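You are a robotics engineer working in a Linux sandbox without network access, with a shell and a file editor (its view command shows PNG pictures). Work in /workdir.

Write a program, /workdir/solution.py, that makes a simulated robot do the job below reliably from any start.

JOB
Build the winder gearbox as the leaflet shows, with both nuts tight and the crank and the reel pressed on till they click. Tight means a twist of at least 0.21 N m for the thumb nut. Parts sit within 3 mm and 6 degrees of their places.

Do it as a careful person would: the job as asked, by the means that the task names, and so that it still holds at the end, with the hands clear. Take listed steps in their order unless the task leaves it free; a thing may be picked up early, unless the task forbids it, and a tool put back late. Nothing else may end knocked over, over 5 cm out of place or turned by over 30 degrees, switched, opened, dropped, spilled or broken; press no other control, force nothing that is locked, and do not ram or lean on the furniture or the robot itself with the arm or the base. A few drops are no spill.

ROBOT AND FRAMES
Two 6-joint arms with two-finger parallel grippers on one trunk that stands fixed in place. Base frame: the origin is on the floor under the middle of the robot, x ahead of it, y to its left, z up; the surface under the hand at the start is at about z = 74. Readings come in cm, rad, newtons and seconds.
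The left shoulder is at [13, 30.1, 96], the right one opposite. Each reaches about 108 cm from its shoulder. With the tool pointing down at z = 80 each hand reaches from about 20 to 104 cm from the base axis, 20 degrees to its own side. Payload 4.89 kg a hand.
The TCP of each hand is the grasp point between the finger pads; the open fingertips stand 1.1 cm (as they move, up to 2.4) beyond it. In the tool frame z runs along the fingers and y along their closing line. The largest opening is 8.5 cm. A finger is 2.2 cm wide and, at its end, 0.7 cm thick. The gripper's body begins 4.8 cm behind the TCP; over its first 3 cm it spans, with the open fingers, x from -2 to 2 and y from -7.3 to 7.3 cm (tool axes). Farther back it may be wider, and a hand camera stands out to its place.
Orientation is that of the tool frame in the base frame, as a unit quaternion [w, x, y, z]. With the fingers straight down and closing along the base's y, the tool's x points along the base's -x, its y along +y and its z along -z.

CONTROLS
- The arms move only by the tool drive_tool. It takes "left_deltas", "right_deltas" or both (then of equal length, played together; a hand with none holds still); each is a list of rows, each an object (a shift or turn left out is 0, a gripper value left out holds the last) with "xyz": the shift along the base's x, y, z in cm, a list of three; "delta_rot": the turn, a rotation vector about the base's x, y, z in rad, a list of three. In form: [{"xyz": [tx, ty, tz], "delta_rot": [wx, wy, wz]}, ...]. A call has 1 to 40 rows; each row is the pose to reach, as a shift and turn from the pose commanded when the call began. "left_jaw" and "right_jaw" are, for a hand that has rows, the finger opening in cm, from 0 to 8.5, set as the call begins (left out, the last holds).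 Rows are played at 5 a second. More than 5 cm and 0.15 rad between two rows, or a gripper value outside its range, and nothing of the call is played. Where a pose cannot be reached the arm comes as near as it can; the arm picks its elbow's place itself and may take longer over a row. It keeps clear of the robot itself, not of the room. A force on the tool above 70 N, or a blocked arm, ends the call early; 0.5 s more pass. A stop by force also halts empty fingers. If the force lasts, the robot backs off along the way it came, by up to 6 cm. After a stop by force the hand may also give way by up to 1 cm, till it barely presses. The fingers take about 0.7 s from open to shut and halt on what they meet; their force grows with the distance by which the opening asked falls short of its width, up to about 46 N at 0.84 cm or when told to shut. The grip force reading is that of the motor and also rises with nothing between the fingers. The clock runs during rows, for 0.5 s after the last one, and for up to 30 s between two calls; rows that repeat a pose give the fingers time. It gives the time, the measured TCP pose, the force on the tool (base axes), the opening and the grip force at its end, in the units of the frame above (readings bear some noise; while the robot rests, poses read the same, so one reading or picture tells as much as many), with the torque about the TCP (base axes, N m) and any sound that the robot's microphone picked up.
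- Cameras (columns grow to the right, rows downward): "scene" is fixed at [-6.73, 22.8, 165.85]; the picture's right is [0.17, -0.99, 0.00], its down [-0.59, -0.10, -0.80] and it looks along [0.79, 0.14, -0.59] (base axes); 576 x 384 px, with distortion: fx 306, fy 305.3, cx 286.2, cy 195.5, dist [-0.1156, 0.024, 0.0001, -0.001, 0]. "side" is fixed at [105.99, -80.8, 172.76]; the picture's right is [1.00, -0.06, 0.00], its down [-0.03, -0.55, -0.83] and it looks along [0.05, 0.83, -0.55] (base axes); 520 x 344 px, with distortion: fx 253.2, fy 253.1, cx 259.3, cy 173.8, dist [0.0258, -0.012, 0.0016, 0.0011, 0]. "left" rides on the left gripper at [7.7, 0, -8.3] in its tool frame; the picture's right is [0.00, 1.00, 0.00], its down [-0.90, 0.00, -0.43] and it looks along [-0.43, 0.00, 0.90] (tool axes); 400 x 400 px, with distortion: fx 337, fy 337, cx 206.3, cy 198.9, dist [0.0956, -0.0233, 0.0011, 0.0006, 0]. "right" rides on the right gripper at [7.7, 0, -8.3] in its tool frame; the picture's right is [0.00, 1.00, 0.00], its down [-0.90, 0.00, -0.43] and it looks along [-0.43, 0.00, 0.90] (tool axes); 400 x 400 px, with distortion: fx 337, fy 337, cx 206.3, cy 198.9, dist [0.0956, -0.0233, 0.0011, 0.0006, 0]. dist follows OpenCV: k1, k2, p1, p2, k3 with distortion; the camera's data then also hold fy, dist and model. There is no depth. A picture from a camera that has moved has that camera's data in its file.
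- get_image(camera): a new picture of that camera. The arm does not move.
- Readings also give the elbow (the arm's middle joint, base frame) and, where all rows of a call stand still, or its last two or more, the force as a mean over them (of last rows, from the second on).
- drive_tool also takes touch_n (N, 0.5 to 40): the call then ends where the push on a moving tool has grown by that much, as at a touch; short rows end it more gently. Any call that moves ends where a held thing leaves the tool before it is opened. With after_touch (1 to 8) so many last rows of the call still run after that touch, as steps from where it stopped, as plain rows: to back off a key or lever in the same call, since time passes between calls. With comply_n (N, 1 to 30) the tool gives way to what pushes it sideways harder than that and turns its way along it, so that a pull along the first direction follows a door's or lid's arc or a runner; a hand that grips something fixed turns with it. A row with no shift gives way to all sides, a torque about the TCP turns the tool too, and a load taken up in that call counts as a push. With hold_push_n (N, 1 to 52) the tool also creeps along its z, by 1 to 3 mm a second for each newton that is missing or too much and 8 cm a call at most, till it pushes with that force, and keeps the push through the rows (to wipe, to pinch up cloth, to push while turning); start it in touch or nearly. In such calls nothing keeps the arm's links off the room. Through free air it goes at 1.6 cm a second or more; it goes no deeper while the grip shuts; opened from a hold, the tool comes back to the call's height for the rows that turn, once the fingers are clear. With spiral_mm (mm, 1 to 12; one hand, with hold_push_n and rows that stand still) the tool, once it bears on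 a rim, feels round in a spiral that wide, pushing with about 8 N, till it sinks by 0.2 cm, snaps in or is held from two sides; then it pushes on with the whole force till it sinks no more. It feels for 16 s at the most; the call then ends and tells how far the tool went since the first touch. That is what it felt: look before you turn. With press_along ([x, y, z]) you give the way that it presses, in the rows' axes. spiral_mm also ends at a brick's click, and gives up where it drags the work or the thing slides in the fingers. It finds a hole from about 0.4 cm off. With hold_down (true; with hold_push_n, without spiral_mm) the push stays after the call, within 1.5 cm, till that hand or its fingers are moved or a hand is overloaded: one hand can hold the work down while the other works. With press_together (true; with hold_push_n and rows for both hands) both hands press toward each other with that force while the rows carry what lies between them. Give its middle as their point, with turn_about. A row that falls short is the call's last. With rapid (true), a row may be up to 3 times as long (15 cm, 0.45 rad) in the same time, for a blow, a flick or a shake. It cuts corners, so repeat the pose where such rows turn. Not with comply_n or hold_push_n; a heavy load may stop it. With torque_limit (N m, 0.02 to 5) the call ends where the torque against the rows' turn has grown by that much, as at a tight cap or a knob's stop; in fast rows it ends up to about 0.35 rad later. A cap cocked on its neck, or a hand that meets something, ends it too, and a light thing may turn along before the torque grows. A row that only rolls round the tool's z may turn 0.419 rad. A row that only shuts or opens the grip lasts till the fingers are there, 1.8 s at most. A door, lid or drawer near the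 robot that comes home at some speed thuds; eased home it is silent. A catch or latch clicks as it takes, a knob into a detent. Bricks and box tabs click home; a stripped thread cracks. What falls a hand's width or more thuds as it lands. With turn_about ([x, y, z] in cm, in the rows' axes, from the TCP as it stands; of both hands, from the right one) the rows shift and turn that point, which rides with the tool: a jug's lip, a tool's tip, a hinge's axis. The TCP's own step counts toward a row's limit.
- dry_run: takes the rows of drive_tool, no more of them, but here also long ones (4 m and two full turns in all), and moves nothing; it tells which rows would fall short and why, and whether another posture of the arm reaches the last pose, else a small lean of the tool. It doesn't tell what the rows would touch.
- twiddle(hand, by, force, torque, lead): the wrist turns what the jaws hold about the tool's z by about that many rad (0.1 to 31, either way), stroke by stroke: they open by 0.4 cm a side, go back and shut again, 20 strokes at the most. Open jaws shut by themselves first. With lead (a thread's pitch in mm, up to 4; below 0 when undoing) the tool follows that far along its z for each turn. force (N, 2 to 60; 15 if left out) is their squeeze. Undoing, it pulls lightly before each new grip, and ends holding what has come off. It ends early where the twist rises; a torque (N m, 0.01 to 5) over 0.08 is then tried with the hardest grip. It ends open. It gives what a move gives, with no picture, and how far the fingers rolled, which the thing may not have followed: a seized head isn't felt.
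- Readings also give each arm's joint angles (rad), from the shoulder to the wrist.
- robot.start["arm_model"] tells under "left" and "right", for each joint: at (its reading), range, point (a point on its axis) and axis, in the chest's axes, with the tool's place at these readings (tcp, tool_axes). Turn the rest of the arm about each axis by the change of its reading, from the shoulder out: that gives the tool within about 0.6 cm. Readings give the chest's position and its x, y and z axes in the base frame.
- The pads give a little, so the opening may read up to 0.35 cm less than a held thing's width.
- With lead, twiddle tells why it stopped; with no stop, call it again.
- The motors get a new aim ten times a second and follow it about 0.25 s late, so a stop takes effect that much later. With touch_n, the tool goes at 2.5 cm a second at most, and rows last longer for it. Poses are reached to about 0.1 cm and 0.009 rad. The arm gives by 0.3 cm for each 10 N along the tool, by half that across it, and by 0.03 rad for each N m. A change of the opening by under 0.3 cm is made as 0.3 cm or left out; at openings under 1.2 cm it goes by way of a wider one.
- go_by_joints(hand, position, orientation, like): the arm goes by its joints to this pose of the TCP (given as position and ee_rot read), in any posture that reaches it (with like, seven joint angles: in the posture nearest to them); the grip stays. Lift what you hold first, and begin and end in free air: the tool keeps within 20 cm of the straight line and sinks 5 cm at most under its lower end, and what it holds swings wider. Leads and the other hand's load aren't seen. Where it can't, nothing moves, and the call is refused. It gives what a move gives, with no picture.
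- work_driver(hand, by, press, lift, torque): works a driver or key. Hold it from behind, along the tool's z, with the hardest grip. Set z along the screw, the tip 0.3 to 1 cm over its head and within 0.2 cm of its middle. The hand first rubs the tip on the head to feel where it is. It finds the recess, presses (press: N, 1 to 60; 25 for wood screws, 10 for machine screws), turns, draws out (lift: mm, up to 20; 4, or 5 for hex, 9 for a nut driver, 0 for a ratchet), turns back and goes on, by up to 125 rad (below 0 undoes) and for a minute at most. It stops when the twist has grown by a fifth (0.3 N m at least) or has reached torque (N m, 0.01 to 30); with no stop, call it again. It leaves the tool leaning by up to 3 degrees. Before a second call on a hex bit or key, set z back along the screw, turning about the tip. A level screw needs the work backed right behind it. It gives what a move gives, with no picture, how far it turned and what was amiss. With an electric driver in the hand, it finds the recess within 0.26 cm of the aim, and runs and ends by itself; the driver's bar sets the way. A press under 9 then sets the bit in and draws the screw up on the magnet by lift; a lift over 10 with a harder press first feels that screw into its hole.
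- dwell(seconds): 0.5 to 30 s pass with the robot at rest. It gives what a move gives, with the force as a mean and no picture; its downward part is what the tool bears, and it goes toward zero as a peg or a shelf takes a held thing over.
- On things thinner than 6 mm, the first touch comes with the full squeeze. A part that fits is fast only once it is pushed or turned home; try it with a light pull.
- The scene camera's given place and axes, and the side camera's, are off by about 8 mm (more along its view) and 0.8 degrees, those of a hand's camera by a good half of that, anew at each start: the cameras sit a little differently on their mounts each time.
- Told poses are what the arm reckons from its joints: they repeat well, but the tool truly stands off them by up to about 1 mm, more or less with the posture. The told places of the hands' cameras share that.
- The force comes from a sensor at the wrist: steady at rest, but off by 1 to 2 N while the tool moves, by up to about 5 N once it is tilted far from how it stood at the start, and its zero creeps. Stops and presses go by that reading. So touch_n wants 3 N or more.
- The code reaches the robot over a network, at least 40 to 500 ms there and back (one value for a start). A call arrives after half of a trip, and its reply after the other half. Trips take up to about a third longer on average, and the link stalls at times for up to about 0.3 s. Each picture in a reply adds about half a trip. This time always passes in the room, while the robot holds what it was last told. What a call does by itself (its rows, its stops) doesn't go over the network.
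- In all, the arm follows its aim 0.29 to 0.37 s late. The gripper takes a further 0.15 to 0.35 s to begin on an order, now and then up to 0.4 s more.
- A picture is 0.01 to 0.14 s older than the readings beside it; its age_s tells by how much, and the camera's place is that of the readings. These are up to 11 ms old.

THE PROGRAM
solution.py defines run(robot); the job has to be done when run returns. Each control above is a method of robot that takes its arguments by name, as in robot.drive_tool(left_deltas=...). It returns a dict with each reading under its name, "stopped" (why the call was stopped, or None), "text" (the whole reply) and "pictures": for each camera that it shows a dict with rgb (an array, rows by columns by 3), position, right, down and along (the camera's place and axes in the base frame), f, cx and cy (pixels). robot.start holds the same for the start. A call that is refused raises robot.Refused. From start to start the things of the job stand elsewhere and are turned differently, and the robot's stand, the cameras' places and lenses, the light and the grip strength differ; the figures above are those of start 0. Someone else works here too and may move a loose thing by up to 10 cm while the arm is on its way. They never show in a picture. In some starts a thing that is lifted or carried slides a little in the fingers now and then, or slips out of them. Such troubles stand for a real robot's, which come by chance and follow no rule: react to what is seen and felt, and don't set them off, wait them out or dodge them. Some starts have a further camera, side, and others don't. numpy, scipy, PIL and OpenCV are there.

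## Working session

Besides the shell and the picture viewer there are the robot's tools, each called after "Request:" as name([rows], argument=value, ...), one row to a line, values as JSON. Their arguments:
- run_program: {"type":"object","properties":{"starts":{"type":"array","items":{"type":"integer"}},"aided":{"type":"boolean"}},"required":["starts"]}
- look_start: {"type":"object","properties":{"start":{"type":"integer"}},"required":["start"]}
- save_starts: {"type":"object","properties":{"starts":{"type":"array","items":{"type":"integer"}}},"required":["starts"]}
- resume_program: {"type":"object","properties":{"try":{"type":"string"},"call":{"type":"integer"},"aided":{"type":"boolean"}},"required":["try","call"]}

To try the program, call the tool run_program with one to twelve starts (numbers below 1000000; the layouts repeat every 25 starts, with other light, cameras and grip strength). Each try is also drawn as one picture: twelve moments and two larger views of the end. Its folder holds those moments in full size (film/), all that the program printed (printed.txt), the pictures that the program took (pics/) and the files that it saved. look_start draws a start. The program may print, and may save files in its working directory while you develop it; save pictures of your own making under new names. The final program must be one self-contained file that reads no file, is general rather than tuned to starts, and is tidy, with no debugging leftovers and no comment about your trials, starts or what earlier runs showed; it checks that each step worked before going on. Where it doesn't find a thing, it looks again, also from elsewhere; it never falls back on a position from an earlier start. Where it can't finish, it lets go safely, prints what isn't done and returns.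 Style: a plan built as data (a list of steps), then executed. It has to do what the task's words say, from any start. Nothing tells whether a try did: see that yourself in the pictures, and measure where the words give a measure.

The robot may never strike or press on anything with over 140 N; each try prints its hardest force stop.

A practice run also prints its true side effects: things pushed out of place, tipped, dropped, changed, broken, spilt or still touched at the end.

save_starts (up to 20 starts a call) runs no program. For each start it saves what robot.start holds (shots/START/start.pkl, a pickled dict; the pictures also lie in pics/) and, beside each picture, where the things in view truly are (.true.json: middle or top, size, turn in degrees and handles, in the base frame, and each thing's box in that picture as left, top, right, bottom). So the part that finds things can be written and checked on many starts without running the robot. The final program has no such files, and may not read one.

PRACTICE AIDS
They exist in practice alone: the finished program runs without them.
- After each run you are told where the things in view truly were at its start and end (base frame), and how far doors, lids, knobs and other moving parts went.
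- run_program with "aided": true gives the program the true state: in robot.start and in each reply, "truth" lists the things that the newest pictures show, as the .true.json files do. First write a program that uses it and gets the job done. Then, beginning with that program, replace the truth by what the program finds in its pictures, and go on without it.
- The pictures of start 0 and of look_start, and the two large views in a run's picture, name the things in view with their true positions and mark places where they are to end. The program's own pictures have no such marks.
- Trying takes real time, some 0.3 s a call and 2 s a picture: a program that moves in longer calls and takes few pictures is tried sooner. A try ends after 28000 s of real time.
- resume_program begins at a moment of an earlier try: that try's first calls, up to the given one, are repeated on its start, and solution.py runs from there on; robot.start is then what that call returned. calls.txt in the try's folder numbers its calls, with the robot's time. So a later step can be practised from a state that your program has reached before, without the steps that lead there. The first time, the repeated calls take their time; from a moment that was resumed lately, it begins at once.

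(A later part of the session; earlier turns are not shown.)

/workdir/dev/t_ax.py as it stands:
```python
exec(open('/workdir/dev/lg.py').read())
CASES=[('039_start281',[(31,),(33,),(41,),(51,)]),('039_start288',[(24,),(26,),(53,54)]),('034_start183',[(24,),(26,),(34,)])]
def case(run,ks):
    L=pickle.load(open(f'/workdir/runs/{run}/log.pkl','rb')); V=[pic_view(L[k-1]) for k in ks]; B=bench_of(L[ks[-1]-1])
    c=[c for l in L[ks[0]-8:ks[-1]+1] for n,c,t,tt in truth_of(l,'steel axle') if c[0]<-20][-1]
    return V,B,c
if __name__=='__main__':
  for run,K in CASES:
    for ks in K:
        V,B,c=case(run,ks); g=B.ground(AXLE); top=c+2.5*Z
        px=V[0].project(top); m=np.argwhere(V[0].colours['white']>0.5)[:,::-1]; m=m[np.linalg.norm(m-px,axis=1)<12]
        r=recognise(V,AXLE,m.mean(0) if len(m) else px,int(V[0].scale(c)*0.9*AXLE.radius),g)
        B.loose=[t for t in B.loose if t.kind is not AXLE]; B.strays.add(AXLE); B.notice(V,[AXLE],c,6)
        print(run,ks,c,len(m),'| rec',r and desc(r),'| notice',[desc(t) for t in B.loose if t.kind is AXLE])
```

```bash
cd /workdir; cat src/c_kit.py src/e_parts.py src/h_bench.py; time python3 dev/t_ax.py
```

```text
# ---------------------------------------------------------------- the kit and the calibration

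PLATE_TOP, PLATE_HALF = 2.0, np.array([12.5, 3.5])
MARK_X, MARK_Y, MARK_Z, MARK_HALF = 5.7, -2.8, 2.03, np.array([1.3, 0.4])
AXLE_X, AXLE_TOP, STUD_X, STUD_TOP = (-5.7, -1.9, 1.9, 5.7), 5.8, (-11.2, 11.2), 7.2
REDDER, BLUER = np.array([0, 1.0, 0]), np.array([0, 0, -1.0])


def blobs(mask):
    """The connected patches of a mask, each as an array of its pixels."""
    labels, _ = ndimage.label(mask)
    for number, box in enumerate(ndimage.find_objects(labels), 1):
        rows, columns = np.nonzero(labels[box] == number)
        yield np.column_stack([columns + box[1].start, rows + box[0].start])


def kit_frame(red_mark, blue_mark):
    axes = turn(heading(blue_mark - red_mark) * Z)
    return Pose((red_mark + blue_mark) / 2 - axes @ [0, MARK_Y, MARK_Z], axes)


def spot_marks(view, z):
    """The middles of the plate's red and blue mark, if the view shows them at about height z."""
    red, green, blue = np.moveaxis(cv2.GaussianBlur(view.rgb, (0, 0), 0.7) + 8, -1, 0)

    def marks(mask):
        patches = (view.on_plane(pixels, z) for pixels in blobs(mask) if len(pixels) >= 8)
        return [spots for spots in patches if 1.3 < np.linalg.norm(np.ptp(spots, axis=0)) < 5]

    xs = np.linspace(-9, 9, 13)
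    plate = np.array([[x, y, PLATE_TOP] for x in xs for y in (-1.4, 1.4, 2.6)])
    board = np.array([[x, 7.0, 0] for x in xs])
    blue_marks, found = marks((blue > 1.45 * red) & (blue > 1.2 * green)), []
    for a in marks((red > 1.5 * green) & (red > 1.35 * blue) & (green < 1.25 * blue)):
        for b in blue_marks:
            frame = kit_frame(a.mean(0), b.mean(0))
            on, beside = (view.sample(view.rgb, view.project(frame(p)))[:, 0] for p in (plate, board))
            darkness = np.percentile(on, 80) / (np.percentile(beside, 75) + 1)
            misfit = abs(np.linalg.norm(b.mean(0) - a.mean(0)) - 2 * MARK_X)
            breadth = sum(np.std(mark @ frame.R[:, 1]) for mark in (a, b))
            if misfit < 1.3 and darkness < 0.75 and breadth < 0.95:
                found.append((darkness + breadth + 0.2 * misfit, (a.mean(0), b.mean(0))))
    return min(found, key=lambda row: row[0])[1] if found else None


def mark_edges():
    lines = []
    for x, colour in ((-MARK_X, REDDER), (MARK_X, BLUER)):
        middle = np.array([x, MARK_Y, MARK_Z])
        for side in (-1, 1):
            a, b = middle + side * MARK_HALF[1] * Y, middle + side * MARK_HALF[0] * X
            lines += [Edges.line(a - X, a + X, side * Y, 8, -colour),
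                      Edges.line(b - 0.2 * Y, b + 0.2 * Y, side * X, 5, -colour)]
    return Edges.join(lines)


def plate_edges(eye):
    """The plate's outline, where it stands out against the board when seen from eye."""
    lines = []
    for outward, along, half, length in ((X, Y, PLATE_HALF[0], 1.6), (Y, X, PLATE_HALF[1], 9.5)):
        for side in (-1, 1):
            middle = side * half * outward + PLATE_TOP * Z
            if side * outward @ (eye - middle) < -2:
                lines.append(Edges.line(middle - length * along, middle + length * along,
                                        side * outward, int(4 + 1.5 * length), BRIGHTER))
    return Edges.join(lines + [mark_edges()])


def finger_edges(jaw):
    """The outline of the pads in the tool frame; their rounded tips are seen set back."""
    tip, lines = finger_tip(jaw), []
    for side in (-1, 1):
        y = side * jaw / 2
        lines += [Edges.line([0.88, y + 0.15 * side, tip], [0.88, y + 0.5 * side, tip], Z, 5, BRIGHTER),
                  Edges.line([0.55, y, tip], [-0.55, y, tip], -side * Y, 4, BRIGHTER),
                  Edges.line([-1.1, y, tip - 0.7], [-1.1, y, tip - 2.7], -side * Y, 4, BRIGHTER)]
    return Edges.join(lines)


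def finger_clouds(jaw):
    """Point clouds in the tool frame whose hulls hold the fingers as the camera sees them."""
    tip = finger_tip(jaw)
    pieces = ([(1.1, 0, 0.75, 0), (1.1, 0, 0.75, 3.8)],
              [(0.8, 0.5, 1.0, 0.5), (0.8, 0.5, 1.4, 1.2), (0.9, 0.5, 1.6, 3.5)],
              [(1.8, 0.1, 1.5, 3.6), (1.8, 0.1, 3.2, 4.3), (1.8, 0.1, 4.2, 5.6), (1.8, 0.1, 4.5, 7.5)])
    return [np.array([[sx * x, side * (jaw / 2 + y), tip - back]
                      for x, inner, outer, back in piece for y in (inner, outer) for sx in (-1, 1)])
            for side in (-1, 1) for piece in pieces]


def fingers_in(view, grow=1):
    return view.paint([view.tool(cloud) for cloud in finger_clouds(view.jaw)], grow)


def unhidden(view, edges, pose, mask):
    pixels = np.clip(np.int32(view.project(pose(edges.points)) + 0.5), 0, view.size - 1)
    return edges[~mask[pixels[:, 1], pixels[:, 0]]]


def calibrate(views, frame, mount):
    """Fits the kit's frame and the camera's true mount: to the plate's marks, then its edges, then the fingers too."""
    def unpack(v):
        return Pose(v[:3], turn(v[3] * Z)), Pose(MOUNT.p + v[4:7], MOUNT.R @ turn(v[7:]))

    def residuals(v):
        kit, camera = unpack(v)
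        rows = [0.3 * soften(view.project(kit(middles), view.tool_in_base @ camera) - pixels, 6).ravel()
                for view, pixels in sightings]
        rows += [np.sqrt(m.weight) * soften(m.misses(kit, m.view.tool_in_base @ camera), reach / 4) for m in plates]
        rows += [0.5 * np.sqrt(m.weight) * soften(m.misses(Pose(), camera), pad_reach / 6) for m in pads]
        return np.concatenate(rows + [v[4:7] / 0.7, v[7:] / 0.012])

    def fitted():
        return least_squares(residuals, values, x_scale=np.r_[1, 1, 1, 0.05, 1, 1, 1, 0.05, 0.05, 0.05]).x

    middles, sightings, plates, pads = [[x, MARK_Y, MARK_Z] for x in (-MARK_X, MARK_X)], [], [], []
    for view in views:
        view.place(frame, mount)
        marks = spot_marks(view, PLATE_TOP)
        sightings += [(view, view.project(marks))] if marks else []
    values = np.r_[frame.p, heading(frame.R[:, 0]), mount.p - MOUNT.p, rotvec(MOUNT.R.T @ mount.R)]
    values = fitted()
    for reach, pad_reach in ((9, 0), (5, 0), (3, 0), (2, 0), (2.5, 9), (2.5, 6), (2, 4), (1.5, 2.5), (1.5, 2.5)):
        frame, mount = unpack(values)
        sightings, plates, pads = [], [], []
        for view in views:
            view.place(frame, mount)
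            edges = mark_edges() if reach > 4 else plate_edges(view.camera.p)
            plates.append(Match(view, unhidden(view, edges, Pose(), fingers_in(view, 4)), Pose(), reach))
            pads += [Match(view, finger_edges(view.jaw), view.tool, pad_reach)] if pad_reach else []
        values = fitted()
    frame, mount = unpack(values)
    for view in views:
        view.place(frame, mount)
    quality = sum(m.support(Pose()) for m in plates) / max(sum(m.count for m in plates), 1)
    return frame, mount, quality


# ---------------------------------------------------------------- the parts

class Solid:
    """A box, or a cylinder along z, in its owner's frame."""

    def __init__(self, xs, ys, zs, colour=None, is_round=False):
        low, high = np.array([xs, ys, zs], float).T
        self.middle, self.half = (low + high) / 2, (high - low) / 2
        self.colour, self.is_round = colour, is_round
        if is_round:
            rim = level(np.linspace(0, 2 * np.pi, 32, endpoint=False))
        else:
            rim = np.array([[-1, -1, 0], [1, -1, 0], [1, 1, 0], [-1, 1, 0]])
        self.foot, self.head = (self.middle + (rim + end * Z) * self.half for end in (-1, 1))
        self.cloud = np.vstack([self.foot, self.head])
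        if self.half[0] > 7:
            spots = [[x, y, z] for x in np.linspace(-1, 1, 26) for y in np.linspace(-1, 1, 5) for z in (-1, 1)]
            self.skin = self.middle + spots * self.half
        else:
            self.skin = np.vstack([self.middle + (self.cloud - self.middle) * [across, across, along]
                                   for across, along in ((1, 1), (0.7, 1), (0.35, 1), (1, 0.35))])

    def distance(self, points):
        """How far the points lie outside; below 0 inside."""
        beyond = np.abs(points - self.middle)
        if self.is_round:
            beyond = np.stack([np.hypot(beyond[..., 0], beyond[..., 1]), beyond[..., 2]], -1) - self.half[1:]
        else:
            beyond = beyond - self.half
        return np.linalg.norm(np.maximum(beyond, 0), axis=-1) + np.minimum(beyond.max(-1), 0)


def disc(radius, foot, head, colour=None, x=0.0):
    return Solid((x - radius, x + radius), (-radius, radius), (foot, head), colour, True)


@dataclass
class Band:
    """A stretch of a part, from `foot` to `head` along z of `frame`, that the fingers may take across its `width`."""
    width: float
    foot: float
    head: float
    floor: float = -np.inf          # the fingers must stay above this height
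    spread: float = 0.08            # half the width over which a pad must bear on it
    frame: Pose = Pose()
    is_round: bool = True           # if not, the fingers must close along y
    cost: float = 0.0


@dataclass(eq=False)
class Kind:
    """A kind of part.  Its frame has the origin in the middle of its underside and z along its bore."""
    name: str
    solids: list
    bands: tuple = ()
    bores: tuple = (0.42, 0.42)     # the radius of the bore's mouth below and above
    holes: tuple = ()               # x and radius of further holes through it
    gaps: float = 0.0               # the width of the gaps between its teeth or lobes
    meshes: bool = False            # its teeth must go between those of a gear that is there before it
    reversible: bool = False        # either end may be up
    shiny: bool = False             # upright, its side looks like the wood around it
    face: str = None                # upright, only its end tells it from its shadow, by this colour
    slant: float = 0.0              # how far the fingers may lean while they put it in
    bonus: float = 0.0              # added to its score: a dark part merges with shadows, a plain one is easily mimicked

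    def __post_init__(self):
        self.cloud = np.vstack([solid.cloud for solid in self.solids])
        self.height = self.cloud[:, 2].max()
        self.middle = (self.cloud.min(0) + self.cloud.max(0)) / 2
        self.balance = np.average([s.middle for s in self.solids], 0, [s.half.prod() for s in self.solids])
        self.radius = np.linalg.norm(self.cloud - self.middle, axis=1).max()
        self.colours = list(dict.fromkeys(solid.colour for solid in self.solids))
        self.is_round = all(solid.is_round and not solid.middle[0] for solid in self.solids)
        self.is_slim = self.height > 5 * np.ptp(self.cloud[:, 0])
        self.clearance = 0.0 if self.is_slim else 0.1       # kept under the finger tips as they take it
        self.skin = np.vstack([solid.skin for solid in self.solids])
        self.feet = self.skin[self.skin[:, 2] < 0.01]

    def distance(self, points):
        return np.min([solid.distance(points) for solid in self.solids], 0)

    def topples(self, tilt):
        return self.is_slim and 0.01 < tilt < 0.9

    def stances(self):
        """Orientations spread over all the ways in which it may lie, upright first."""
        step, headings = np.pi / 10 if self.is_round else np.pi / 6, 36 if self.is_slim else 16
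        tilts = np.arange(0, (np.pi / 2 if self.reversible else np.pi) + 0.01, step)
        return [turn(azimuth * Z) @ turn(tilt * Y) @ turn(spin * Z) for tilt in tilts if not self.topples(tilt)
                for azimuth in np.linspace(0, 2 * np.pi, max(1, round(headings * np.sin(tilt))), endpoint=False)
                for spin in np.arange(0, 0.1 if self.is_round else 6.2, step)]


WHEEL = Band(5.1, 0.05, 0.65, spread=0.4, cost=0.4)
AXLE = Kind("axle", [disc(0.4, 0, 5.0, "white")], [Band(0.8, 2.4, 4.9, floor=2.4)],
            bores=(0, 0), reversible=True, shiny=True, slant=0.35)
SHORT_SPACER = Kind("short spacer", [disc(0.72, 0, 1.0, "white")], [Band(1.4, 0.05, 0.95)],
                    reversible=True, shiny=True, slant=0.2)
LONG_SPACER = Kind("long spacer", [disc(0.68, 0, 2.0, "green")], [Band(1.4, 0.05, 1.95)], reversible=True, slant=0.35)
PILLAR = Kind("pillar", [disc(0.92, 0, 3.1, "white")], [Band(1.8, 0.05, 3.05)], reversible=True, shiny=True, slant=0.35)
CRANK_GEAR = Kind("crank gear", [disc(1.5, 0, 0.8, "red"), disc(0.7, 0.8, 5.05, "red")],
                  [Band(1.4, 1.0, 5.0, floor=1.2)], gaps=0.7, slant=0.35)
DOUBLE_GEAR = Kind("double gear",
                   [disc(2.5, 0, 0.8, "yellow"), disc(1.55, 0.8, 1.8, "yellow"), disc(0.7, 1.8, 2.0, "yellow")],
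                   [Band(3.15, 1.1, 1.7, floor=1.12, spread=0.4), WHEEL], gaps=0.7, meshes=True, bonus=-0.04)
REEL_GEAR = Kind("reel gear", [disc(2.45, 0, 0.7, "blue"), disc(0.65, 0.7, 3.1, "blue")],
                 [Band(1.4, 1.0, 3.0, floor=1.2), WHEEL], gaps=0.7, meshes=True, slant=0.2)
NUT = Kind("thumb nut", [disc(1.33, 0.55, 1.5, "black"), disc(0.8, 0, 0.55, "yellow")],
           [Band(2.8, 0.6, 1.45, floor=0.45, spread=0.4)], gaps=0.7, face="slate", bonus=0.07)
REEL = Kind("reel", [disc(2.6, 1.95, 2.2, "white"), disc(2.6, 0, 0.25, "white"), disc(1.5, 0.25, 1.95, "white")],
            [Band(5.2, 0.1, 2.2, spread=0.3)], bores=(0.8, 0))
CRANK = Kind("crank", [disc(1.1, 0, 1.4, "orange"), Solid((1.0, 3.8), (-0.65, 0.65), (0.05, 0.65), "orange"),
                       disc(0.55, 0.65, 2.95, "black", 3.2)],
             [Band(2.2, 0.05, 1.4), Band(1.1, 1.0, 2.85, frame=Pose(3.2 * X))]
             + [Band(1.4, -1, 1, frame=Pose(0.7 * Z, turn(side * np.pi / 2 * X)), is_round=False, cost=9)
                for side in (-1, 1)], bores=(0.8, 0))
COVER = Kind("cover", [Solid((-12.5, 12.5), (-2.6, 2.6), (0, 0.6), "teal")],
             [Band(5.2, -0.25, 0.6, spread=0.7, frame=Pose(x * X), is_round=False, cost=0.3 * abs(x))
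              for x in (0, -2, 2, -3.5)], bores=(0, 0),
             holes=[(side * x, radius) for x, radius in ((1.9, 0.44), (5.7, 0.75), (11.2, 0.48)) for side in (-1, 1)])


SURE, MAYBE = 0.66, 0.45            # the scores from which a part is taken, and from which it is worth a closer look


@dataclass(eq=False)
class Thing:
    kind: Kind
    pose: Pose
    score: float = 1.0

    @property
    def middle(self):
        return self.pose(self.kind.middle)

    @property
    def is_flat(self):
        return self.pose.tilt < 0.01

    @property
    def is_level(self):
        """Whether its height and tilt follow from the ground: it stands, lies on its side, or is the cover."""
        return self.is_flat or abs(self.pose.axis[2]) < 1e-6 or self.kind is COVER

    @property
    def is_racked(self):
        """Whether it is an axle that surely stands in a hole of the rack."""
        return self.score > SURE and any(np.array_equal(self.pose.p, hole) for hole in RACK_HOLES)

    def clouds(self):
        return [self.pose(solid.cloud) for solid in self.kind.solids]

    def distance(self, points):
        return self.kind.distance(self.pose.local(points))

    def flipped(self):
        return Thing(self.kind, self.pose.turned(np.pi * self.pose.R[:, 0], self.middle), self.score)


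TABLE, BOARD = -1.0, Solid((-34, 34), (-10, 18), (-1, 0))
PLATE = Solid((-12.5, 12.5), (-3.5, 3.5), (0, PLATE_TOP))
RACK = Solid((-30.8, -15.5), (12.4, 14.6), (0, 1.2))
RACK_HOLES = [np.array([x, 13.5, 0]) for x in (-17.15, -21.15, -25.15, -29.15)]
COVER_REST = np.array([0, 12, 1.2])
COVER_PROPS = [Solid((x - 0.8, x + 0.8), (9.6, 14.4), (0, 1.2)) for x in (-8, 8)]
CLEATS = [Solid(sorted((10.2 * sx, 13.3 * sx)), sorted((1.0 * sy, 4.3 * sy)), (0, 1.7)) for sx in (-1, 1) for sy in (-1, 1)]
STUDS = [disc(0.4, PLATE_TOP, STUD_TOP, x=x) for x in STUD_X]
SHAFTS = STUDS + [disc(0.4, 0.8, AXLE_TOP, x=x) for x in AXLE_X]
MARKS = [Solid((x - 1.3, x + 1.3), (-3.2, -2.4), (1.9, MARK_Z), colour)
         for x, colour in ((-MARK_X, "red"), (MARK_X, "blue"))]
FIXTURES = Thing(Kind("kit", [PLATE, RACK, *COVER_PROPS, *CLEATS, *STUDS, *MARKS]), Pose())
SOCKETS = [Solid((x - 0.55, x + 0.55), (y - 0.55, y + 0.55), (z, 3), is_round=True)
           for x, y, z in RACK_HOLES + [(x, 0, 0.8) for x in AXLE_X]]


class Ground:
    """The table, the kit's board and these things on it, as something for a loose part to rest on."""

    def __init__(self, things):
        self.fixed = [(Pose(), solid) for solid in (BOARD, *FIXTURES.kind.solids)]
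        self.added = [(thing.pose, solid) for thing in things for solid in thing.kind.solids]

    def gap(self, points, least_width=0.0):
        """How far the points are from it; below 0 inside."""
        low, high = points.reshape(-1, 3).min(0), points.reshape(-1, 3).max(0)
        centre, reach = (low + high) / 2, np.linalg.norm(high - low) / 2 + 1

        def nearest(solids, gaps):
            for pose, solid in solids:
                if 2 * solid.half[0] > least_width and solid.distance(pose.local(centre)) < reach:
                    gaps = np.minimum(gaps, solid.distance(pose.local(points)))
            return gaps

        gaps = nearest(self.fixed, points[..., 2] - TABLE)
        gaps = np.maximum(gaps, -nearest([(Pose(), socket) for socket in SOCKETS], np.inf))
        return nearest(self.added, gaps)

    def under(self, points):
        """The height of the surface below each of these points."""
        lines = points[:, None] - np.arange(0, max(points[:, 2].max() - TABLE, 0) + 0.1, 0.05)[:, None] * Z
        gaps = self.gap(lines)
        return (lines[..., 2] - gaps)[np.arange(len(points)), np.argmax(gaps < 0.03, 1)]


# ---------------------------------------------------------------- what stands where

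def weeded(things):
    """Of things that claim the same place, only the best."""
    kept = []
    for thing in sorted(things, key=lambda thing: -thing.score):
        if all(np.linalg.norm((thing.middle - other.middle)[:2]) > 1.0
               and min(other.distance(thing.middle), thing.distance(other.middle)) > 0.3 for other in kept):
            kept.append(thing)
    return kept


class Bench:
    """The things on the bench, as the pictures have shown them."""

    def __init__(self):
        self.fitted, self.clutter = [], []
        self.loose = [Thing(AXLE, Pose(hole)) for hole in RACK_HOLES] + [Thing(COVER, Pose(COVER_REST))]
        self.strays = set()      # the kinds of which a part has gone astray and may lie anywhere

    def things(self, *without):
        return [thing for thing in [FIXTURES] + self.fitted + self.clutter + self.loose if thing not in without]

    def terrain(self, *without):
        return Terrain(self.things(*without))

    def space(self, points, *without):
        """How far each of these points is from the nearest thing."""
        return np.min([thing.distance(points) for thing in self.things(*without)], 0)

    def neighbours(self, thing):
        """The loose things close to this one, the closest first."""
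        gaps = {other: other.distance(thing.pose(thing.kind.skin)).min() for other in self.loose if other is not thing}
        return sorted((other for other in gaps if gaps[other] < 2.5), key=gaps.get)

    def ground(self, kind):
        return Ground(self.fitted + [thing for thing in self.loose if thing.kind is COVER and kind is not COVER])

    def count(self, kind):
        return sum(thing.kind is kind and thing.score > SURE for thing in self.loose)

    def forget(self, thing):
        self.loose = [other for other in self.loose if other is not thing]

    def notice(self, views, kinds, spot=None, radius=np.inf):
        """Brings the loose parts within `radius` of the spot up to date with these views."""
        near = None if spot is None else (spot, radius)
        racked = [thing for thing in self.loose if thing.is_racked]
        in_sight = [thing for thing in self.loose if thing not in racked
                    and (thing.kind is not COVER or len(views) > 1 or COVER in self.strays)
                    and (spot is None or np.linalg.norm((thing.middle - spot)[:2]) < radius)
                    and all(shown(view, thing.pose(thing.kind.skin)) for view in views)]
        again = [judge(views, thing.kind, thing.pose, thing.is_level, self.ground(thing.kind)) for thing in in_sight]
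        kept = [thing for thing in self.loose if thing not in in_sight] + [thing for thing in again if thing.score > MAYBE]
        known = [FIXTURES] + self.fitted + racked + [thing for thing in kept if thing.kind is COVER]
        scattered = [kind for kind in kinds if kind not in (AXLE, COVER, *self.strays)]
        found = spot_things(views, scattered, known, self.ground(None), near, MAYBE)
        for kind in kinds:
            if kind in self.strays:
                found += spot_things(views, [kind], known, self.ground(kind), near, MAYBE + 0.08, on_top=True)
        self.loose = weeded(kept + found)


039_start281 (31,) [-29.07  13.69   2.49] 54 | rec axle [-28.69  13.87   3.7 ] T0 s-0.02 | notice []
039_start281 (33,) [-29.07  13.69   2.49] 52 | rec axle [-28.81  13.82   3.7 ] T0 s0.01 | notice []
039_start281 (41,) [-29.07  13.69   2.49] 52 | rec axle [-28.78  13.81   3.67] T0 s0.01 | notice []
039_start281 (51,) [-29.07  13.69   2.49] 38 | rec axle [-28.23  13.74   3.7 ] T0 s0.39 | notice []
039_start288 (24,) [-26.93  12.48   3.66] 5 | rec None | notice []
039_start288 (26,) [-26.93  12.48   3.66] 48 | rec axle [-27.19  12.98   2.57] T1 s0.63 | notice []
039_start288 (53, 54) [-26.93  12.48   3.66] 105 | rec axle [-26.65  12.18   2.5 ] T0 s0.07 | notice []
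034_start183 (24,) [-28.31  12.92   3.72] 24 | rec axle [-29.15  13.5    2.5 ] T0 s0.60 | notice ['axle [-29.15  13.5    2.5 ] T0 s0.60']
034_start183 (26,) [-28.31  12.92   3.72] 50 | rec axle [-28.74  13.8    3.7 ] T0 s0.04 | notice []
034_start183 (34,) [-28.31  12.92   3.72] 47 | rec axle [-28.75  13.71   2.5 ] T0 s0.73 | notice []
real	0m4.490s
user	0m3.925s
sys	0m0.115s
```

```bash
cd /workdir; cat src/i_build.py src/z_run.py
```

```text
# ---------------------------------------------------------------- the work

@dataclass(eq=False)
class Step:
    """Something to be done, by the builder's method `action`, with a part on the plate's middle line."""
    action: str
    kind: Kind
    x: float
    seat: float                 # the height of the part's underside when it has been lowered
    entry: float = None         # and when it meets its hole or shaft
    slack: float = 0.15         # how far above its seat it may be let go

    def __str__(self):
        return f"{self.action.replace('_', ' ')} the {self.kind.name} at x = {self.x:+.1f} cm"

    def tool(self, grip, height):
        """The tool's pose with the part's underside at this height."""
        return Pose([self.x, 0, height], grip.upright) @ grip.tool

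    def miss(self, thing):
        """How far the part is to the side of its hole or shaft."""
        return np.hypot(thing.pose.p[0] - self.x, thing.pose.p[1])

    def is_met_by(self, thing):
        return self.miss(thing) < 0.6 and thing.pose.tilt < 0.2 and thing.pose.p[2] < self.entry + 0.2


SCOUTING = ((0, 0, 0), (0, -0.35, 0), (0.4, 0, 0), (-0.4, 0, 0), (0, 0.3, 0))      # leans of the hand
PLATE_VIEWS = ((-1.57, 0.0, 30, 8.5), (-1.57, 0.35, 26, 2.0), (0.0, -0.26, 25, 4.0), (1.57, 0.0, 25, 8.5))
SURVEY = ((-32, -4), (-32, 10), (-11, 16), (-11, -4), (11, -4), (11, 16), (31, 14), (31, -4))
# Rounds of a search: the camera's spin in a new survey, the rating worth a closer look, and the rating to be reached.
SEARCHES = ((None, 0.64, SURE), (0.0, MAYBE, SURE), (0.8, MAYBE, 0.6), (-0.8, MAYBE, 0.55))
TIGHT, THREAD, THREAD_ANGLE = 0.3, 1.25, 37.5       # a nut's twist in N m, its pitch in mm, and its way down


def find_kit(robot):
    """Looks for the plate with both hands; gives the arm on its side, steered in the kit's frame."""
    arms = sorted((Arm(robot, hand) for hand in ("left", "right")), key=lambda arm: -abs(arm.aim.p[1]))
    for arm in arms:
        start, side = arm.aim, -arm.sign
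        arm.go(start.shifted(max(106 - start.p[2], 0) * Z), Pose([45, 35 * side, 106], DOWN), settle=2)
    for lean in SCOUTING:
        for arm in arms:
            arm.go(Pose(arm.aim.p, turn(lean) @ DOWN), settle=2)
            marks = spot_marks(arm.look(), 77.0)
            if marks:
                arm = min(arms, key=lambda arm: np.linalg.norm(arm.hub - marks[0]))
                arm.frame = kit_frame(*marks)
                return arm
    raise Failure("the base plate is nowhere to be seen")


class Builder:
    ATTEMPTS = 10

    def __init__(self, arm, plan):
        self.arm, self.bench, self.plan = arm, Bench(), plan
        self.unplaced = [step for step in plan if step.entry]
        self.hue = self.grip = None
        self.mislaid = None     # the part that is to be looked for if the hand turns out to be empty
        self.tried = []         # the tool's poses at the grips made in this step
        self.misses = 0         # how many of them in a row have taken nothing
        self.alarms = 0         # how often a picture has shown in this step that the part has moved

    # ---- moving

    def move(self, *goals, **options):
        """Moves through free air."""
        stopped = self.arm.go(*goals, **options)
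        if stopped:
            raise Trouble(f"a move was cut short ({stopped.split(';')[0]})")

    def room(self, terrain, poses):
        """The least height of the hand and its load over everything, at these poses."""
        p, R = np.array([pose.p for pose in poses]), np.array([pose.R for pose in poses])
        room = terrain.room(p, R, (self.arm.jaw,) if self.grip else (1.0, 4.5, 8.5), terrain.WIDE).min()
        return min(room, terrain.above(carried(p, R, self.grip.load), terrain.WIDE).min() - 0.7) if self.grip else room

    def raised(self, pose, height=-np.inf):
        """The pose at this height or above, drawn in toward the shoulder until the arm reaches it."""
        pose = pose.shifted(max(height - pose.p[2], 0) * Z)
        inward = level(heading(self.arm.hub - pose.p))
        while self.arm.posture(pose.p, pose.R)[0] < 0.5:
            pose = pose.shifted(0.2 * inward)
        return pose

    def travel(self, goal, jaw=None):
        """Goes up, across and down to the goal, no higher than is needed."""
        terrain, start = self.bench.terrain(), self.arm.aim
        for height in np.arange(min(start.p[2], goal.p[2], 35), 36, 1.0):
            over_start, over_goal = self.raised(start, height), self.raised(goal, height)
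            if self.room(terrain, [over_start] + self.arm.path(over_start, over_goal, 1.0)) > 1.0:
                break
        if over_start.p[2] > start.p[2] + 0.1:
            self.move(over_start, settle=0)
        self.move(over_goal, over_goal, goal, jaw=jaw, settle=2)
        if not self.arm.is_at(goal):
            raise Trouble("the arm fell short of its goal")

    def backed_off(self, tool, jaw, least):
        """The nearest pose back along the fingers at which the hand is above everything."""
        terrain = self.bench.terrain()
        for back in np.arange(least, 9, 0.5):
            pose = tool.shifted(-back * tool.axis)
            if terrain.room(pose.p, pose.R, (jaw,), terrain.LOOSE) > 0.6:
                break
        return self.raised(pose)

    def withdraw(self):
        """Draws the open fingers back."""
        arm = self.arm
        self.move(self.raised(arm.aim.shifted(-arm.aim.axis)), step=0.5, settle=0)
        self.move(self.backed_off(arm.aim, arm.jaw, 2.0), step=1.5)

    # ---- looking

    def look(self):
        view = self.arm.look()
        add_colours(view, self.hue)
        return view

    def view(self, target, distance, pixel=(206, 160), spin=0.0):
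        """Takes a picture that shows the target at this pixel, from as near this distance and as plumb as can be."""
        arm, terrain = self.arm, self.bench.terrain()
        outward = level(heading(target - arm.hub))
        ray = arm.mount.R @ unit([(pixel[0] - 206) / 337, (pixel[1] - 199) / 337, 1])
        ways = [(farther, lean) for farther in range(0, 14, 2) for lean in np.radians(np.arange(-35, 50, 5))]
        for farther, lean in sorted(ways, key=lambda way: way[0] + 25 * way[1] ** 2):
            R = tool_axes(heading(-outward) + spin, lean * np.cross(outward, Z))
            pose = Pose(target - R @ (arm.mount.p + (distance + farther) * ray), R)
            if arm.reaches(pose.p, R, 1.5) and self.room(terrain, [pose]) > 2:
                self.travel(pose, 8.5)
                return self.look()
        return None

    def measure_kit(self):
        """Finds the kit's frame and the camera's mount exactly."""
        arm, views, offset = self.arm, [], np.zeros(3)
        for spin, pitch, distance, jaw in PLATE_VIEWS:
            R = tool_axes(spin) @ turn(-pitch * Y)
            self.move(Pose(PLATE_TOP * Z - R @ (MOUNT.p + distance * MOUNT.axis), R), jaw=jaw, settle=2)
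            views.append(arm.look())
            offset += arm.bias @ arm.told.R / len(PLATE_VIEWS)
        if np.linalg.norm(offset) > 0.14:       # the readings put this camera off the usual place
            arm.told_mount = arm.told_mount.shifted(offset)
            for view in views:
                view.tool_in_base = view.tool_in_base @ Pose(-offset)
        frame, mount, quality = calibrate(views, arm.frame, arm.told_mount)
        if quality < 0.65:
            raise Trouble("the base plate could not be measured")
        arm.frame, arm.mount, self.hue = frame, mount, wood_hue(views)

    @property
    def kinds(self):
        """The kinds to look out for: of the parts still to be fitted, and of the last one fitted."""
        return list(dict.fromkeys([step.kind for step in self.unplaced] + [thing.kind for thing in self.bench.fitted[-1:]]))

    def surplus(self, kind):
        """How many more loose parts of this kind are in sight than are still to be fitted."""
        return self.bench.count(kind) - sum(step.kind is kind for step in self.unplaced)

    def survey(self, spin=0.0):
        """Looks over the whole board and its surroundings."""
        views = list(filter(None, (self.view(np.array([x, y, 0.0]), 33, spin=spin) for x, y in SURVEY)))
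        for view in views:
            self.bench.notice([view], self.kinds)
        self.bench.clutter = spot_clutter(views, [FIXTURES] + self.bench.fitted + self.bench.loose)

    def look_round(self, thing):
        """Looks over the surroundings of the place where a part has gone missing."""
        self.bench.strays.add(thing.kind)
        view = self.view(thing.middle * [1, 1, 0], 33)
        if view:
            self.bench.notice([view], self.kinds, thing.middle, 16.0)

    def search(self, thing, surplus):
        """Looks for a missing part round its place, and then all over, unless this surplus of its kind is in sight."""
        self.look_round(thing)
        if self.surplus(thing.kind) < surplus:
            self.survey()

    def inspect(self, thing, spin, sure):
        """Looks at a part from near by, from two sides; gives it, if it is there, and the views."""
        distance, apart = (34, 30) if thing.kind is COVER else (20, 100)
        views = [self.view(thing.middle, distance, (206 + side * apart, 170), spin) for side in (-1, 1)]
        if not all(views):
            return None, []
        self.bench.notice(views, self.kinds, thing.middle, 5.0)
        step = self.unplaced[0]
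        if step.miss(thing) < 1.2:
            dropped_on = threaded(views, step.kind, step.x, step.seat, step.entry)
            self.bench.loose = weeded(self.bench.loose + [dropped_on] * (dropped_on.score > SURE))
        found = {other: np.linalg.norm(other.middle - thing.middle)
                 for other in self.bench.loose if other.kind is thing.kind and other.score > sure}
        return min((other for other in found if found[other] < 3), key=found.get, default=None), views

    def find(self, kind):
        """A loose part of this kind, freshly seen, and the views that show it.  One that is in the way comes first."""
        def promise(thing):
            return min(thing.score, 0.75) + 0.2 * (PLATE.distance(thing.middle * [1, 1, 0]) < 2)

        for spin, worth, sure in SEARCHES:
            if spin is not None:
                self.bench.strays.add(kind)
                self.survey(spin)
            doubted = []
            for _ in range(6):
                rest = [thing for thing in self.bench.loose if thing.kind is kind and promise(thing) > worth
                        and all(np.linalg.norm(thing.middle - spot) > 1.5 for spot in doubted)]
                if not rest:
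                    break
                likely = max(rest, key=lambda thing: promise(thing) - 0.001 * np.linalg.norm(thing.middle - self.arm.aim.p))
                thing, views = (likely, []) if likely.is_racked else self.inspect(likely, spin or 0.0, sure)
                if thing:
                    return thing, views
                doubted.append(likely.middle)
                if likely.score > SURE:
                    self.look_round(likely)
        raise Failure(f"no {kind.name} is to be seen")

    def alarm(self, message):
        """Acts on what a picture seems to show, unless pictures keep crying wolf."""
        self.alarms += 1
        if self.alarms <= 3:
            raise Trouble(message)

    # ---- handling

    @property
    def is_holding(self):
        return self.grip is not None and self.arm.jaw > 0.3

    @property
    def held(self):
        """The part in the fingers, where the grip puts it."""
        return Thing(self.grip.kind, self.arm.pose @ self.grip.tool.inverse())

    def plan_grip(self, step, seen, yielding):
        """The part and the best grip on it for this step, if there is any, where these things give way to the fingers."""
        def surcharge(thing, grip):
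            tool, places = thing.pose @ grip.tool, [step.tool(grip, height) for height in (step.seat, step.entry + 2)]
            if not all(arm.reaches(place.p, place.R) for place in places) if grip.is_true else step.is_met_by(thing):
                return np.inf
            return 3 * jostling(tool, grip.opening, yielding) + sum(
                2 * np.exp(-np.linalg.norm(rotvec(tool.R @ tried.R.T)) / 0.6)
                for tried in self.tried if np.linalg.norm(tool.p - tried.p) < 3)

        arm = self.arm
        return choose_grip(seen, self.bench.terrain(seen, *yielding), arm, surcharge)

    def pick(self, step):
        """Takes a part for this step.  If it is hemmed in: takes a neighbour instead, or squeezes in, or shoves it."""
        seen, views = self.find(step.kind)
        self.mislaid, self.misses, seen.score = seen, self.misses + 1, min(seen.score, SURE)
        neighbours = self.bench.neighbours(seen)
        movable = [other for other in neighbours if other.kind is not COVER and not other.is_racked]
        if self.misses % 4:
            for chosen, yielding in [(seen, [])] + [(other, []) for other in movable] + [(seen, neighbours)]:
                thing, grip = self.plan_grip(step, chosen, yielding)
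                if grip:
                    return self.take(step, chosen, views, thing, replace(grip, is_true=grip.is_true and chosen is seen))
        self.shove(seen)
        raise Trouble(f"the {step.kind.name} has had to be shoved to where the fingers can get at it")

    def take(self, step, seen, views, thing, grip):
        """Takes the part seen in these views by this grip, after a last look from just above it."""
        arm, self.mislaid = self.arm, seen
        self.tried.append(thing.pose @ grip.tool)
        self.travel(self.backed_off(thing.pose @ grip.tool, grip.opening, 3.0), grip.opening)
        view = self.look()
        if views:
            if rating([view], thing.kind, refine([view], thing.kind, thing.pose, LEVEL)) < MAYBE - 0.1:
                self.alarm(f"the {thing.kind.name} is no longer where it was")
            elif thing.is_level:
                thing.pose = refine([view], thing.kind, thing.pose, LEVEL)
            else:
                thing.pose = refine(views + [view], thing.kind, thing.pose, ANYHOW / 2)
        tool = thing.pose @ grip.tool
        self.move(self.raised(tool.shifted(-3 * tool.axis)), settle=0)
        arm.go(tool, step=0.5, touch_n=6)
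        if np.linalg.norm(arm.pose.p - tool.p) > 0.3:
            raise Trouble(f"the fingers did not get down to the {thing.kind.name}")
        arm.set_jaw(0)
        if not (arm.jaw > 0.4 if grip.is_rough else -0.4 < arm.jaw - grip.width < 0.2):
            raise Trouble(f"the fingers closed to {arm.jaw:.2f} cm, which is not the {thing.kind.name}")
        self.bench.forget(seen)
        self.grip, self.misses = replace(grip, tool=thing.pose.inverse() @ arm.pose, width=arm.jaw), 0
        if not step.is_met_by(self.held):
            self.move(self.raised(arm.aim, arm.aim.p[2] + 1.5), step=0.5, settle=0)

    def way_out(self, thing):
        """The tool's first and last pose as the shut fingers shove a hemmed-in part to where there is more room."""
< truncated lines 293-298 >
...skin - thing.middle) @ level(angle)).min() - 1.5) * level(angle)
            gaps = ground.gap(skin + shifts[:, None]).min(1)
            is_free = (gaps > min(gaps[0], 0) - 0.25) & (INLAND.distance(thing.middle + shifts) < 0)
            gain = np.minimum(self.bench.space(thing.middle + shifts, thing), 5) - 0.04 * lengths
            for aside, spin in product((0, -0.85, 0.85), np.arange(0, 6.2, np.pi / 2)):
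                p, R = behind + aside * level(angle + np.pi / 2) + shifts, tool_axes(angle + spin)
                able = np.logical_and.accumulate(is_free & arm.reaches(p, R) & (terrain.room(p, R, (0,), terrain.TIGHT) > 0))
                ways += [(gain[i] - abs(aside), Pose(p[0], R), Pose(p[i], R)) for i in lengths[able & (gain > gain[0] + 0.2)]]
        if not ways:
            raise Trouble(f"the fingers cannot get at the {thing.kind.name}")
        return max(ways, key=lambda way: way[0])[1:]

    def shove(self, thing):
        start, end = self.way_out(thing)
        self.travel(self.backed_off(start, 0, 2.0), 0)
        self.move(start, step=0.5, touch_n=6)
        self.arm.go(end, step=0.5, touch_n=12)
        thing.pose = thing.pose.shifted(self.arm.pose.p - start.p)
        self.move(self.arm.aim.shifted(0.5 * unit(start.p - end.p)))

    def resting_place(self):
        """The part's pose on a free spot of the board where the hand can put it down and take it again."""
        def effort(pose):
            is_averted = grip.kind is CRANK and pose.R[0, 0] < -0.7       # the wrist may not roll that far
            return np.linalg.norm(rotvec((pose @ grip.tool).R @ arm.aim.R.T)) + 3 * is_averted

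        arm, grip, terrain = self.arm, self.grip, self.bench.terrain()
        if grip.kind is COVER:
            return Pose(COVER_REST, grip.upright)
        lean = turn(swing(grip.up, Z))
        lowest = min((grip.kind.cloud @ grip.up).min(), (grip.tool(finger_points(grip.width)) @ grip.up).min())
        spots = np.array([[x, y, 0] for x in np.arange(-28, 29, 2.0) for y in np.arange(-5, 14, 2.0)])
        free = self.bench.space(spots + 0.5 * Z)
        cost = -np.minimum(free, grip.kind.radius + 4) + 0.03 * np.linalg.norm(spots - arm.aim.p, axis=1)
        cost += sum(np.linalg.norm(spots - tried.p, axis=1) < 8 for tried in self.tried[1:])      # a change of place may help
        for spot in spots[np.argsort(cost)]:
            poses = [Pose(spot - lowest * Z - turn(a * Z) @ lean @ grip.kind.middle * [1, 1, 0], turn(a * Z) @ lean)
                     for a in np.arange(0, 6.2, np.pi / 8)]
            for pose in sorted(poses, key=effort):
                tool = pose @ grip.tool
                way = np.array([tool.p - back * tool.axis + 0.15 * Z for back in (0, 1.5, 3, 4.5)])
                axes = np.array([tool.R] * len(way))
                if (arm.reaches(way, axes, 2).all() and arm.reaches(spot + 6 * Z, tool_axes(0), 2)
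                        and terrain.room(way, axes, (grip.width, grip.opening), terrain.WIDE).min() > -0.1):
                    return pose
        raise Trouble(f"there is no free spot to put the {grip.kind.name} down")

    def put_down(self):
        """Stands the held part on the board, to take it anew; feels for the axle if it was lifted off one."""
        arm, grip, step = self.arm, self.grip, self.unplaced[0]
        was_on_axle = step.entry == AXLE_TOP and step.miss(self.held) < 1.2 and self.held.pose.p[2] < AXLE_TOP + 2.5
        tool = self.resting_place() @ grip.tool
        self.travel(self.raised(tool.shifted(2.5 * Z)))
        arm.go(tool.shifted(-0.5 * Z), step=0.25, touch_n=4)
        self.bench.loose.append(self.held)
        self.grip = self.mislaid = None
        arm.set_jaw(grip.opening)
        self.withdraw()
        if was_on_axle:
            self.press_down(self.planned(AXLE, step.x))

    def fetch(self, step):
        """Gets a part for this step truly into the fingers, standing it up first if it lies or leans."""
        for _ in range(4):
            self.pick(step)
            if self.grip.is_true:
                return
            self.put_down()
        raise Trouble(f"the {step.kind.name} will not stand upright")

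    def carry(self, step):
        """Carries the held part to just over its hole or shaft."""
        arm, grip = self.arm, self.grip
        self.travel(step.tool(grip, step.entry + 1.8))
        if not self.is_holding:
            raise Trouble(f"the {step.kind.name} has slipped out of the fingers")
        view = self.look()
        if step.kind not in (AXLE, SHORT_SPACER) and has_slid(view, step.kind, view.tool @ grip.tool.inverse()):
            self.alarm(f"the {step.kind.name} has slid in the fingers")
        arm.go(step.tool(grip, step.entry + 0.5), step=0.45, touch_n=5, settle=0)

    def lower(self, step):
        """Brings the held part down onto its seat; one that has dropped onto its shaft is not lifted off again."""
        arm = self.arm
        if not step.is_met_by(self.held):
            self.carry(step)
        arm.sounds.clear()
        for attempt in range(4):
            arm.go(arm.aim.shifted((step.seat - 0.35 - self.held.pose.p[2]) * Z), step=0.2, touch_n=5)
            if self.is_down(step, step.slack):
                return
            if step.kind.meshes and self.held.pose.p[2] < step.seat + 1.2 and attempt != 2:
                self.mesh()
            else:
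                arm.push([arm.aim] * 3, 15 if step.kind is AXLE else 10, spiral_mm=6 if attempt else 4,
                         press_along=(arm.frame.R @ -Z).tolist())
            if self.is_down(step, 0.7 if step.kind is AXLE and attempt else step.slack):
                return
            if step.miss(self.held) > 0.8:
                break
        raise Trouble(f"the {step.kind.name} does not go down onto its seat")

    def is_down(self, step, slack):
        """Whether the part is on its seat, or has left the fingers when its shaft could guide it there."""
        height = self.held.pose.p[2]
        if not self.is_holding and (height > step.entry - 0.5 or step.kind.meshes):
            raise Trouble(f"the {step.kind.name} has slipped out of the fingers")
        return height < step.seat + slack or not self.is_holding

    def mesh(self):
        """Rocks a gear that stands on its neighbour's teeth, under a light push."""
        arm, middle = self.arm, self.held.pose.p
        angles = 0.15 * np.sin(np.linspace(0, 2 * np.pi, 17))
        arm.push([arm.aim.turned(angle * Z, middle) for angle in angles], 5)

    def let_go(self, step):
        """Leaves the part in its place."""
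        axes = turn(heading(self.held.pose.R[:, 0]) * Z)
        grip, self.grip, self.mislaid = self.grip, None, None
        self.unplaced.remove(step)
        self.bench.fitted.append(Thing(step.kind, Pose([step.x, 0, step.seat], axes)))
        self.arm.set_jaw(grip.opening)
        self.withdraw()

    def planned(self, kind, x):
        """The step that fits this part."""
        return next(step for step in self.plan if step.kind is kind and step.x == x)

    def unfit(self, step):
        """Notes that the part of this step has left its place, and is the next to be fitted."""
        self.bench.fitted = [thing for thing in self.bench.fitted if thing.kind is not step.kind or step.miss(thing) > 0.1]
        self.unplaced.insert(0, step)

    def confirm(self, step):
        """Looks whether the part just let go of is on its seat; if that is not plain, whether it lies elsewhere."""
        view, thing = self.look(), self.bench.fitted[-1]
        if rating([view], step.kind, refine([view], step.kind, thing.pose, LEVEL / 2, (0.25, 0.15))) < 0.2:
            self.search(thing, 1)
            if self.surplus(step.kind) > 0:
                self.unfit(step)
                raise Trouble(f"the {step.kind.name} has not stayed on its seat")

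    def touch(self, step, x):
        """Sets the shut finger tips on the part at x; gives how far it stands above its place there."""
        top = Pose([x, 0, step.seat + step.kind.solids[0].head[0, 2] + finger_tip(0)], tool_axes(0))
        self.travel(top.shifted(2.5 * Z), 0)
        self.arm.go(top.shifted(-0.5 * Z), step=0.3, touch_n=5)
        return self.arm.pose.p[2] - top.p[2]

    def twiddle(self, angle):
        """Turns the nut down, or up for an angle below 0; gives how far it went and whether it came to a stop."""
        arm, turned = self.arm, 0.0
        while turned < abs(angle):
            reply = arm.call("twiddle", hand=arm.hand, by=12.5 * np.sign(angle), force=15, torque=TIGHT,
                             lead=THREAD * np.sign(angle))
            if reply["stopped"]:
                return turned, reply["stopped"]
            turned += 12.5
        return turned, None

    # ---- the actions of the plan

    def fit(self, step):
        if step in self.unplaced:
            self.fetch(step)
            self.lower(step)
            self.let_go(step)
            self.confirm(step)

    def screw_on(self, step):
        if step in self.unplaced:
            self.fetch(step)
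            self.lower(step)
            turned, stopped = self.twiddle(2 * THREAD_ANGLE)
            if "torque" not in str(stopped) or turned < 0.6 * THREAD_ANGLE:
                self.twiddle(-turned - 25)
                self.arm.set_jaw(0)
                raise Trouble("the nut did not run down and come tight")
            self.let_go(step)

    def press_down(self, step):
        """Feels whether the part is on its seat; presses harder and harder if it stands higher, fits it anew if it is gone."""
        arm = self.arm
        for force in (10, 15, 20, 25, 30):
            heights = []
            for x in (-8.5, 8.5) if step.kind is COVER else (step.x,):
                heights.append(self.touch(step, x))
                if heights[-1] > 0.2:
                    arm.push([arm.aim] * 8, force)
                self.move(arm.aim.shifted(1.5 * Z), step=0.75)
            if min(heights) < -0.35:
                self.unfit(self.planned(step.kind, step.x))
                self.persist(self.unplaced[0], self.fit, self.unplaced[0])
            elif max(heights) <= 0.2:
                return
        raise Failure(f"the {step.kind.name} does not stay down on its seat")

    def press_home(self, step):
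        """Presses on the part, harder and harder, till it clicks."""
        arm = self.arm
        for force in (22, 32, 42, 52):
            if arm.has_clicked:
                break
            self.touch(step, step.x)
            arm.push([arm.aim] * 12, force)
            self.move(arm.aim.shifted(1.5 * Z), step=0.75)
        if not arm.has_clicked:
            raise Trouble(f"the {step.kind.name} does not click")

    def line_up(self, step):
        """Turns the crank, if need be, till its arm points at the reel."""
        arm, hub = self.arm, np.array([step.x, 0, step.seat])
        for _ in range(4):
            view = self.view(hub + 2 * X, 17)
            if view is None:
                raise Trouble("the crank cannot be brought into view")
            angle = crank_angle(view, hub)
            if abs(angle) < 0.04:
                return
            tool = Pose(hub + (0.35 + finger_tip(2.2)) * Z, tool_axes(angle))
            self.travel(tool.shifted(3.5 * Z), 4.0)
            self.move(tool, step=0.5, touch_n=6)
            arm.set_jaw(0)
            arm.go(Pose(tool.p, tool_axes(0)), settle=2, torque_limit=0.5)
            arm.set_jaw(4.0)
            self.withdraw()
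            self.press_home(step)
        raise Failure("the crank's arm does not stay turned toward the reel")

    # ---- running the plan

    def recover(self):
        """After a mishap: puts down what the hand still holds, or else looks for what it has lost."""
        arm = self.arm
        mislaid = self.held if self.grip else self.mislaid
        if self.is_holding:
            self.move(self.raised(arm.aim, arm.aim.p[2] + 2), step=1.0)
            self.put_down()
        else:
            self.grip = self.mislaid = None
            arm.set_jaw(arm.jaw + 1.5)
            self.withdraw()
            if mislaid:
                self.search(mislaid, 0)
        for step in self.unplaced[:1] if mislaid else ():
            if step.miss(mislaid) < 6:      # a part may have dropped onto its shaft
                self.bench.loose.append(Thing(step.kind, Pose([step.x, 0, step.seat]), 0.6))

    def persist(self, name, action, *arguments):
        """Runs an action till it has gone through without a mishap."""
        self.tried, self.misses, self.alarms = [], 0, 0
        for attempt in range(self.ATTEMPTS):
            try:
                if attempt:
                    self.recover()
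                return action(*arguments)
            except (Trouble, self.arm.robot.Refused, ValueError, IndexError, cv2.error) as trouble:
                print(f"{name}: {trouble}")
        raise Failure("too many attempts have failed")

    def stand_clear(self):
        """Puts down what the hand holds, and lifts it well away."""
        if self.grip:
            self.recover()
        self.move(self.raised(self.arm.aim, 25), jaw=self.arm.jaw)


A1, A2, A3, A4 = AXLE_X
PLAN = [
    *(Step("fit", AXLE, x, seat=0.8, entry=2.0) for x in (A4, A3, A2, A1)),
    *(Step("press_down", AXLE, x, seat=0.8) for x in AXLE_X),
    Step("fit", CRANK_GEAR, A1, seat=2.0, entry=AXLE_TOP),
    Step("fit", SHORT_SPACER, A3, seat=2.0, entry=AXLE_TOP),
    Step("fit", LONG_SPACER, A4, seat=2.0, entry=AXLE_TOP),
    Step("fit", DOUBLE_GEAR, A2, seat=2.0, entry=AXLE_TOP),
    Step("fit", DOUBLE_GEAR, A3, seat=3.0, entry=AXLE_TOP),
    Step("fit", SHORT_SPACER, A2, seat=4.0, entry=AXLE_TOP),
    Step("fit", REEL_GEAR, A4, seat=4.0, entry=AXLE_TOP),
    *(Step("fit", PILLAR, x, seat=2.0, entry=STUD_TOP) for x in STUD_X),
    Step("fit", COVER, 0.0, seat=5.1, entry=STUD_TOP, slack=1.4),
    Step("press_down", COVER, 0.0, seat=5.1),
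    *(Step("screw_on", NUT, x, seat=6.45, entry=STUD_TOP) for x in STUD_X),
    Step("fit", CRANK, A1, seat=6.25, entry=7.1),
    Step("press_home", CRANK, A1, seat=6.1),
    Step("fit", REEL, A4, seat=6.25, entry=7.1),
    Step("press_home", REEL, A4, seat=6.1),
    Step("line_up", CRANK, A1, seat=6.1),
]


def run(robot):
    builder, to_do = None, list(PLAN)
    try:
        builder = Builder(find_kit(robot), PLAN)
        builder.persist("measure the kit", builder.measure_kit)
        builder.persist("look over the bench", builder.survey)
        while to_do:
            builder.persist(to_do[0], getattr(builder, to_do[0].action), to_do[0])
            to_do.pop(0)
        print("The gearbox is built.")
    except (Failure, robot.Refused) as failure:
        print(f"Giving up: {failure}. Not done:", "; ".join(map(str, to_do)))
    if builder:
        try:
            builder.persist("stand clear", builder.stand_clear)
        except Failure:
            print("The hand could not be drawn clear.")
```

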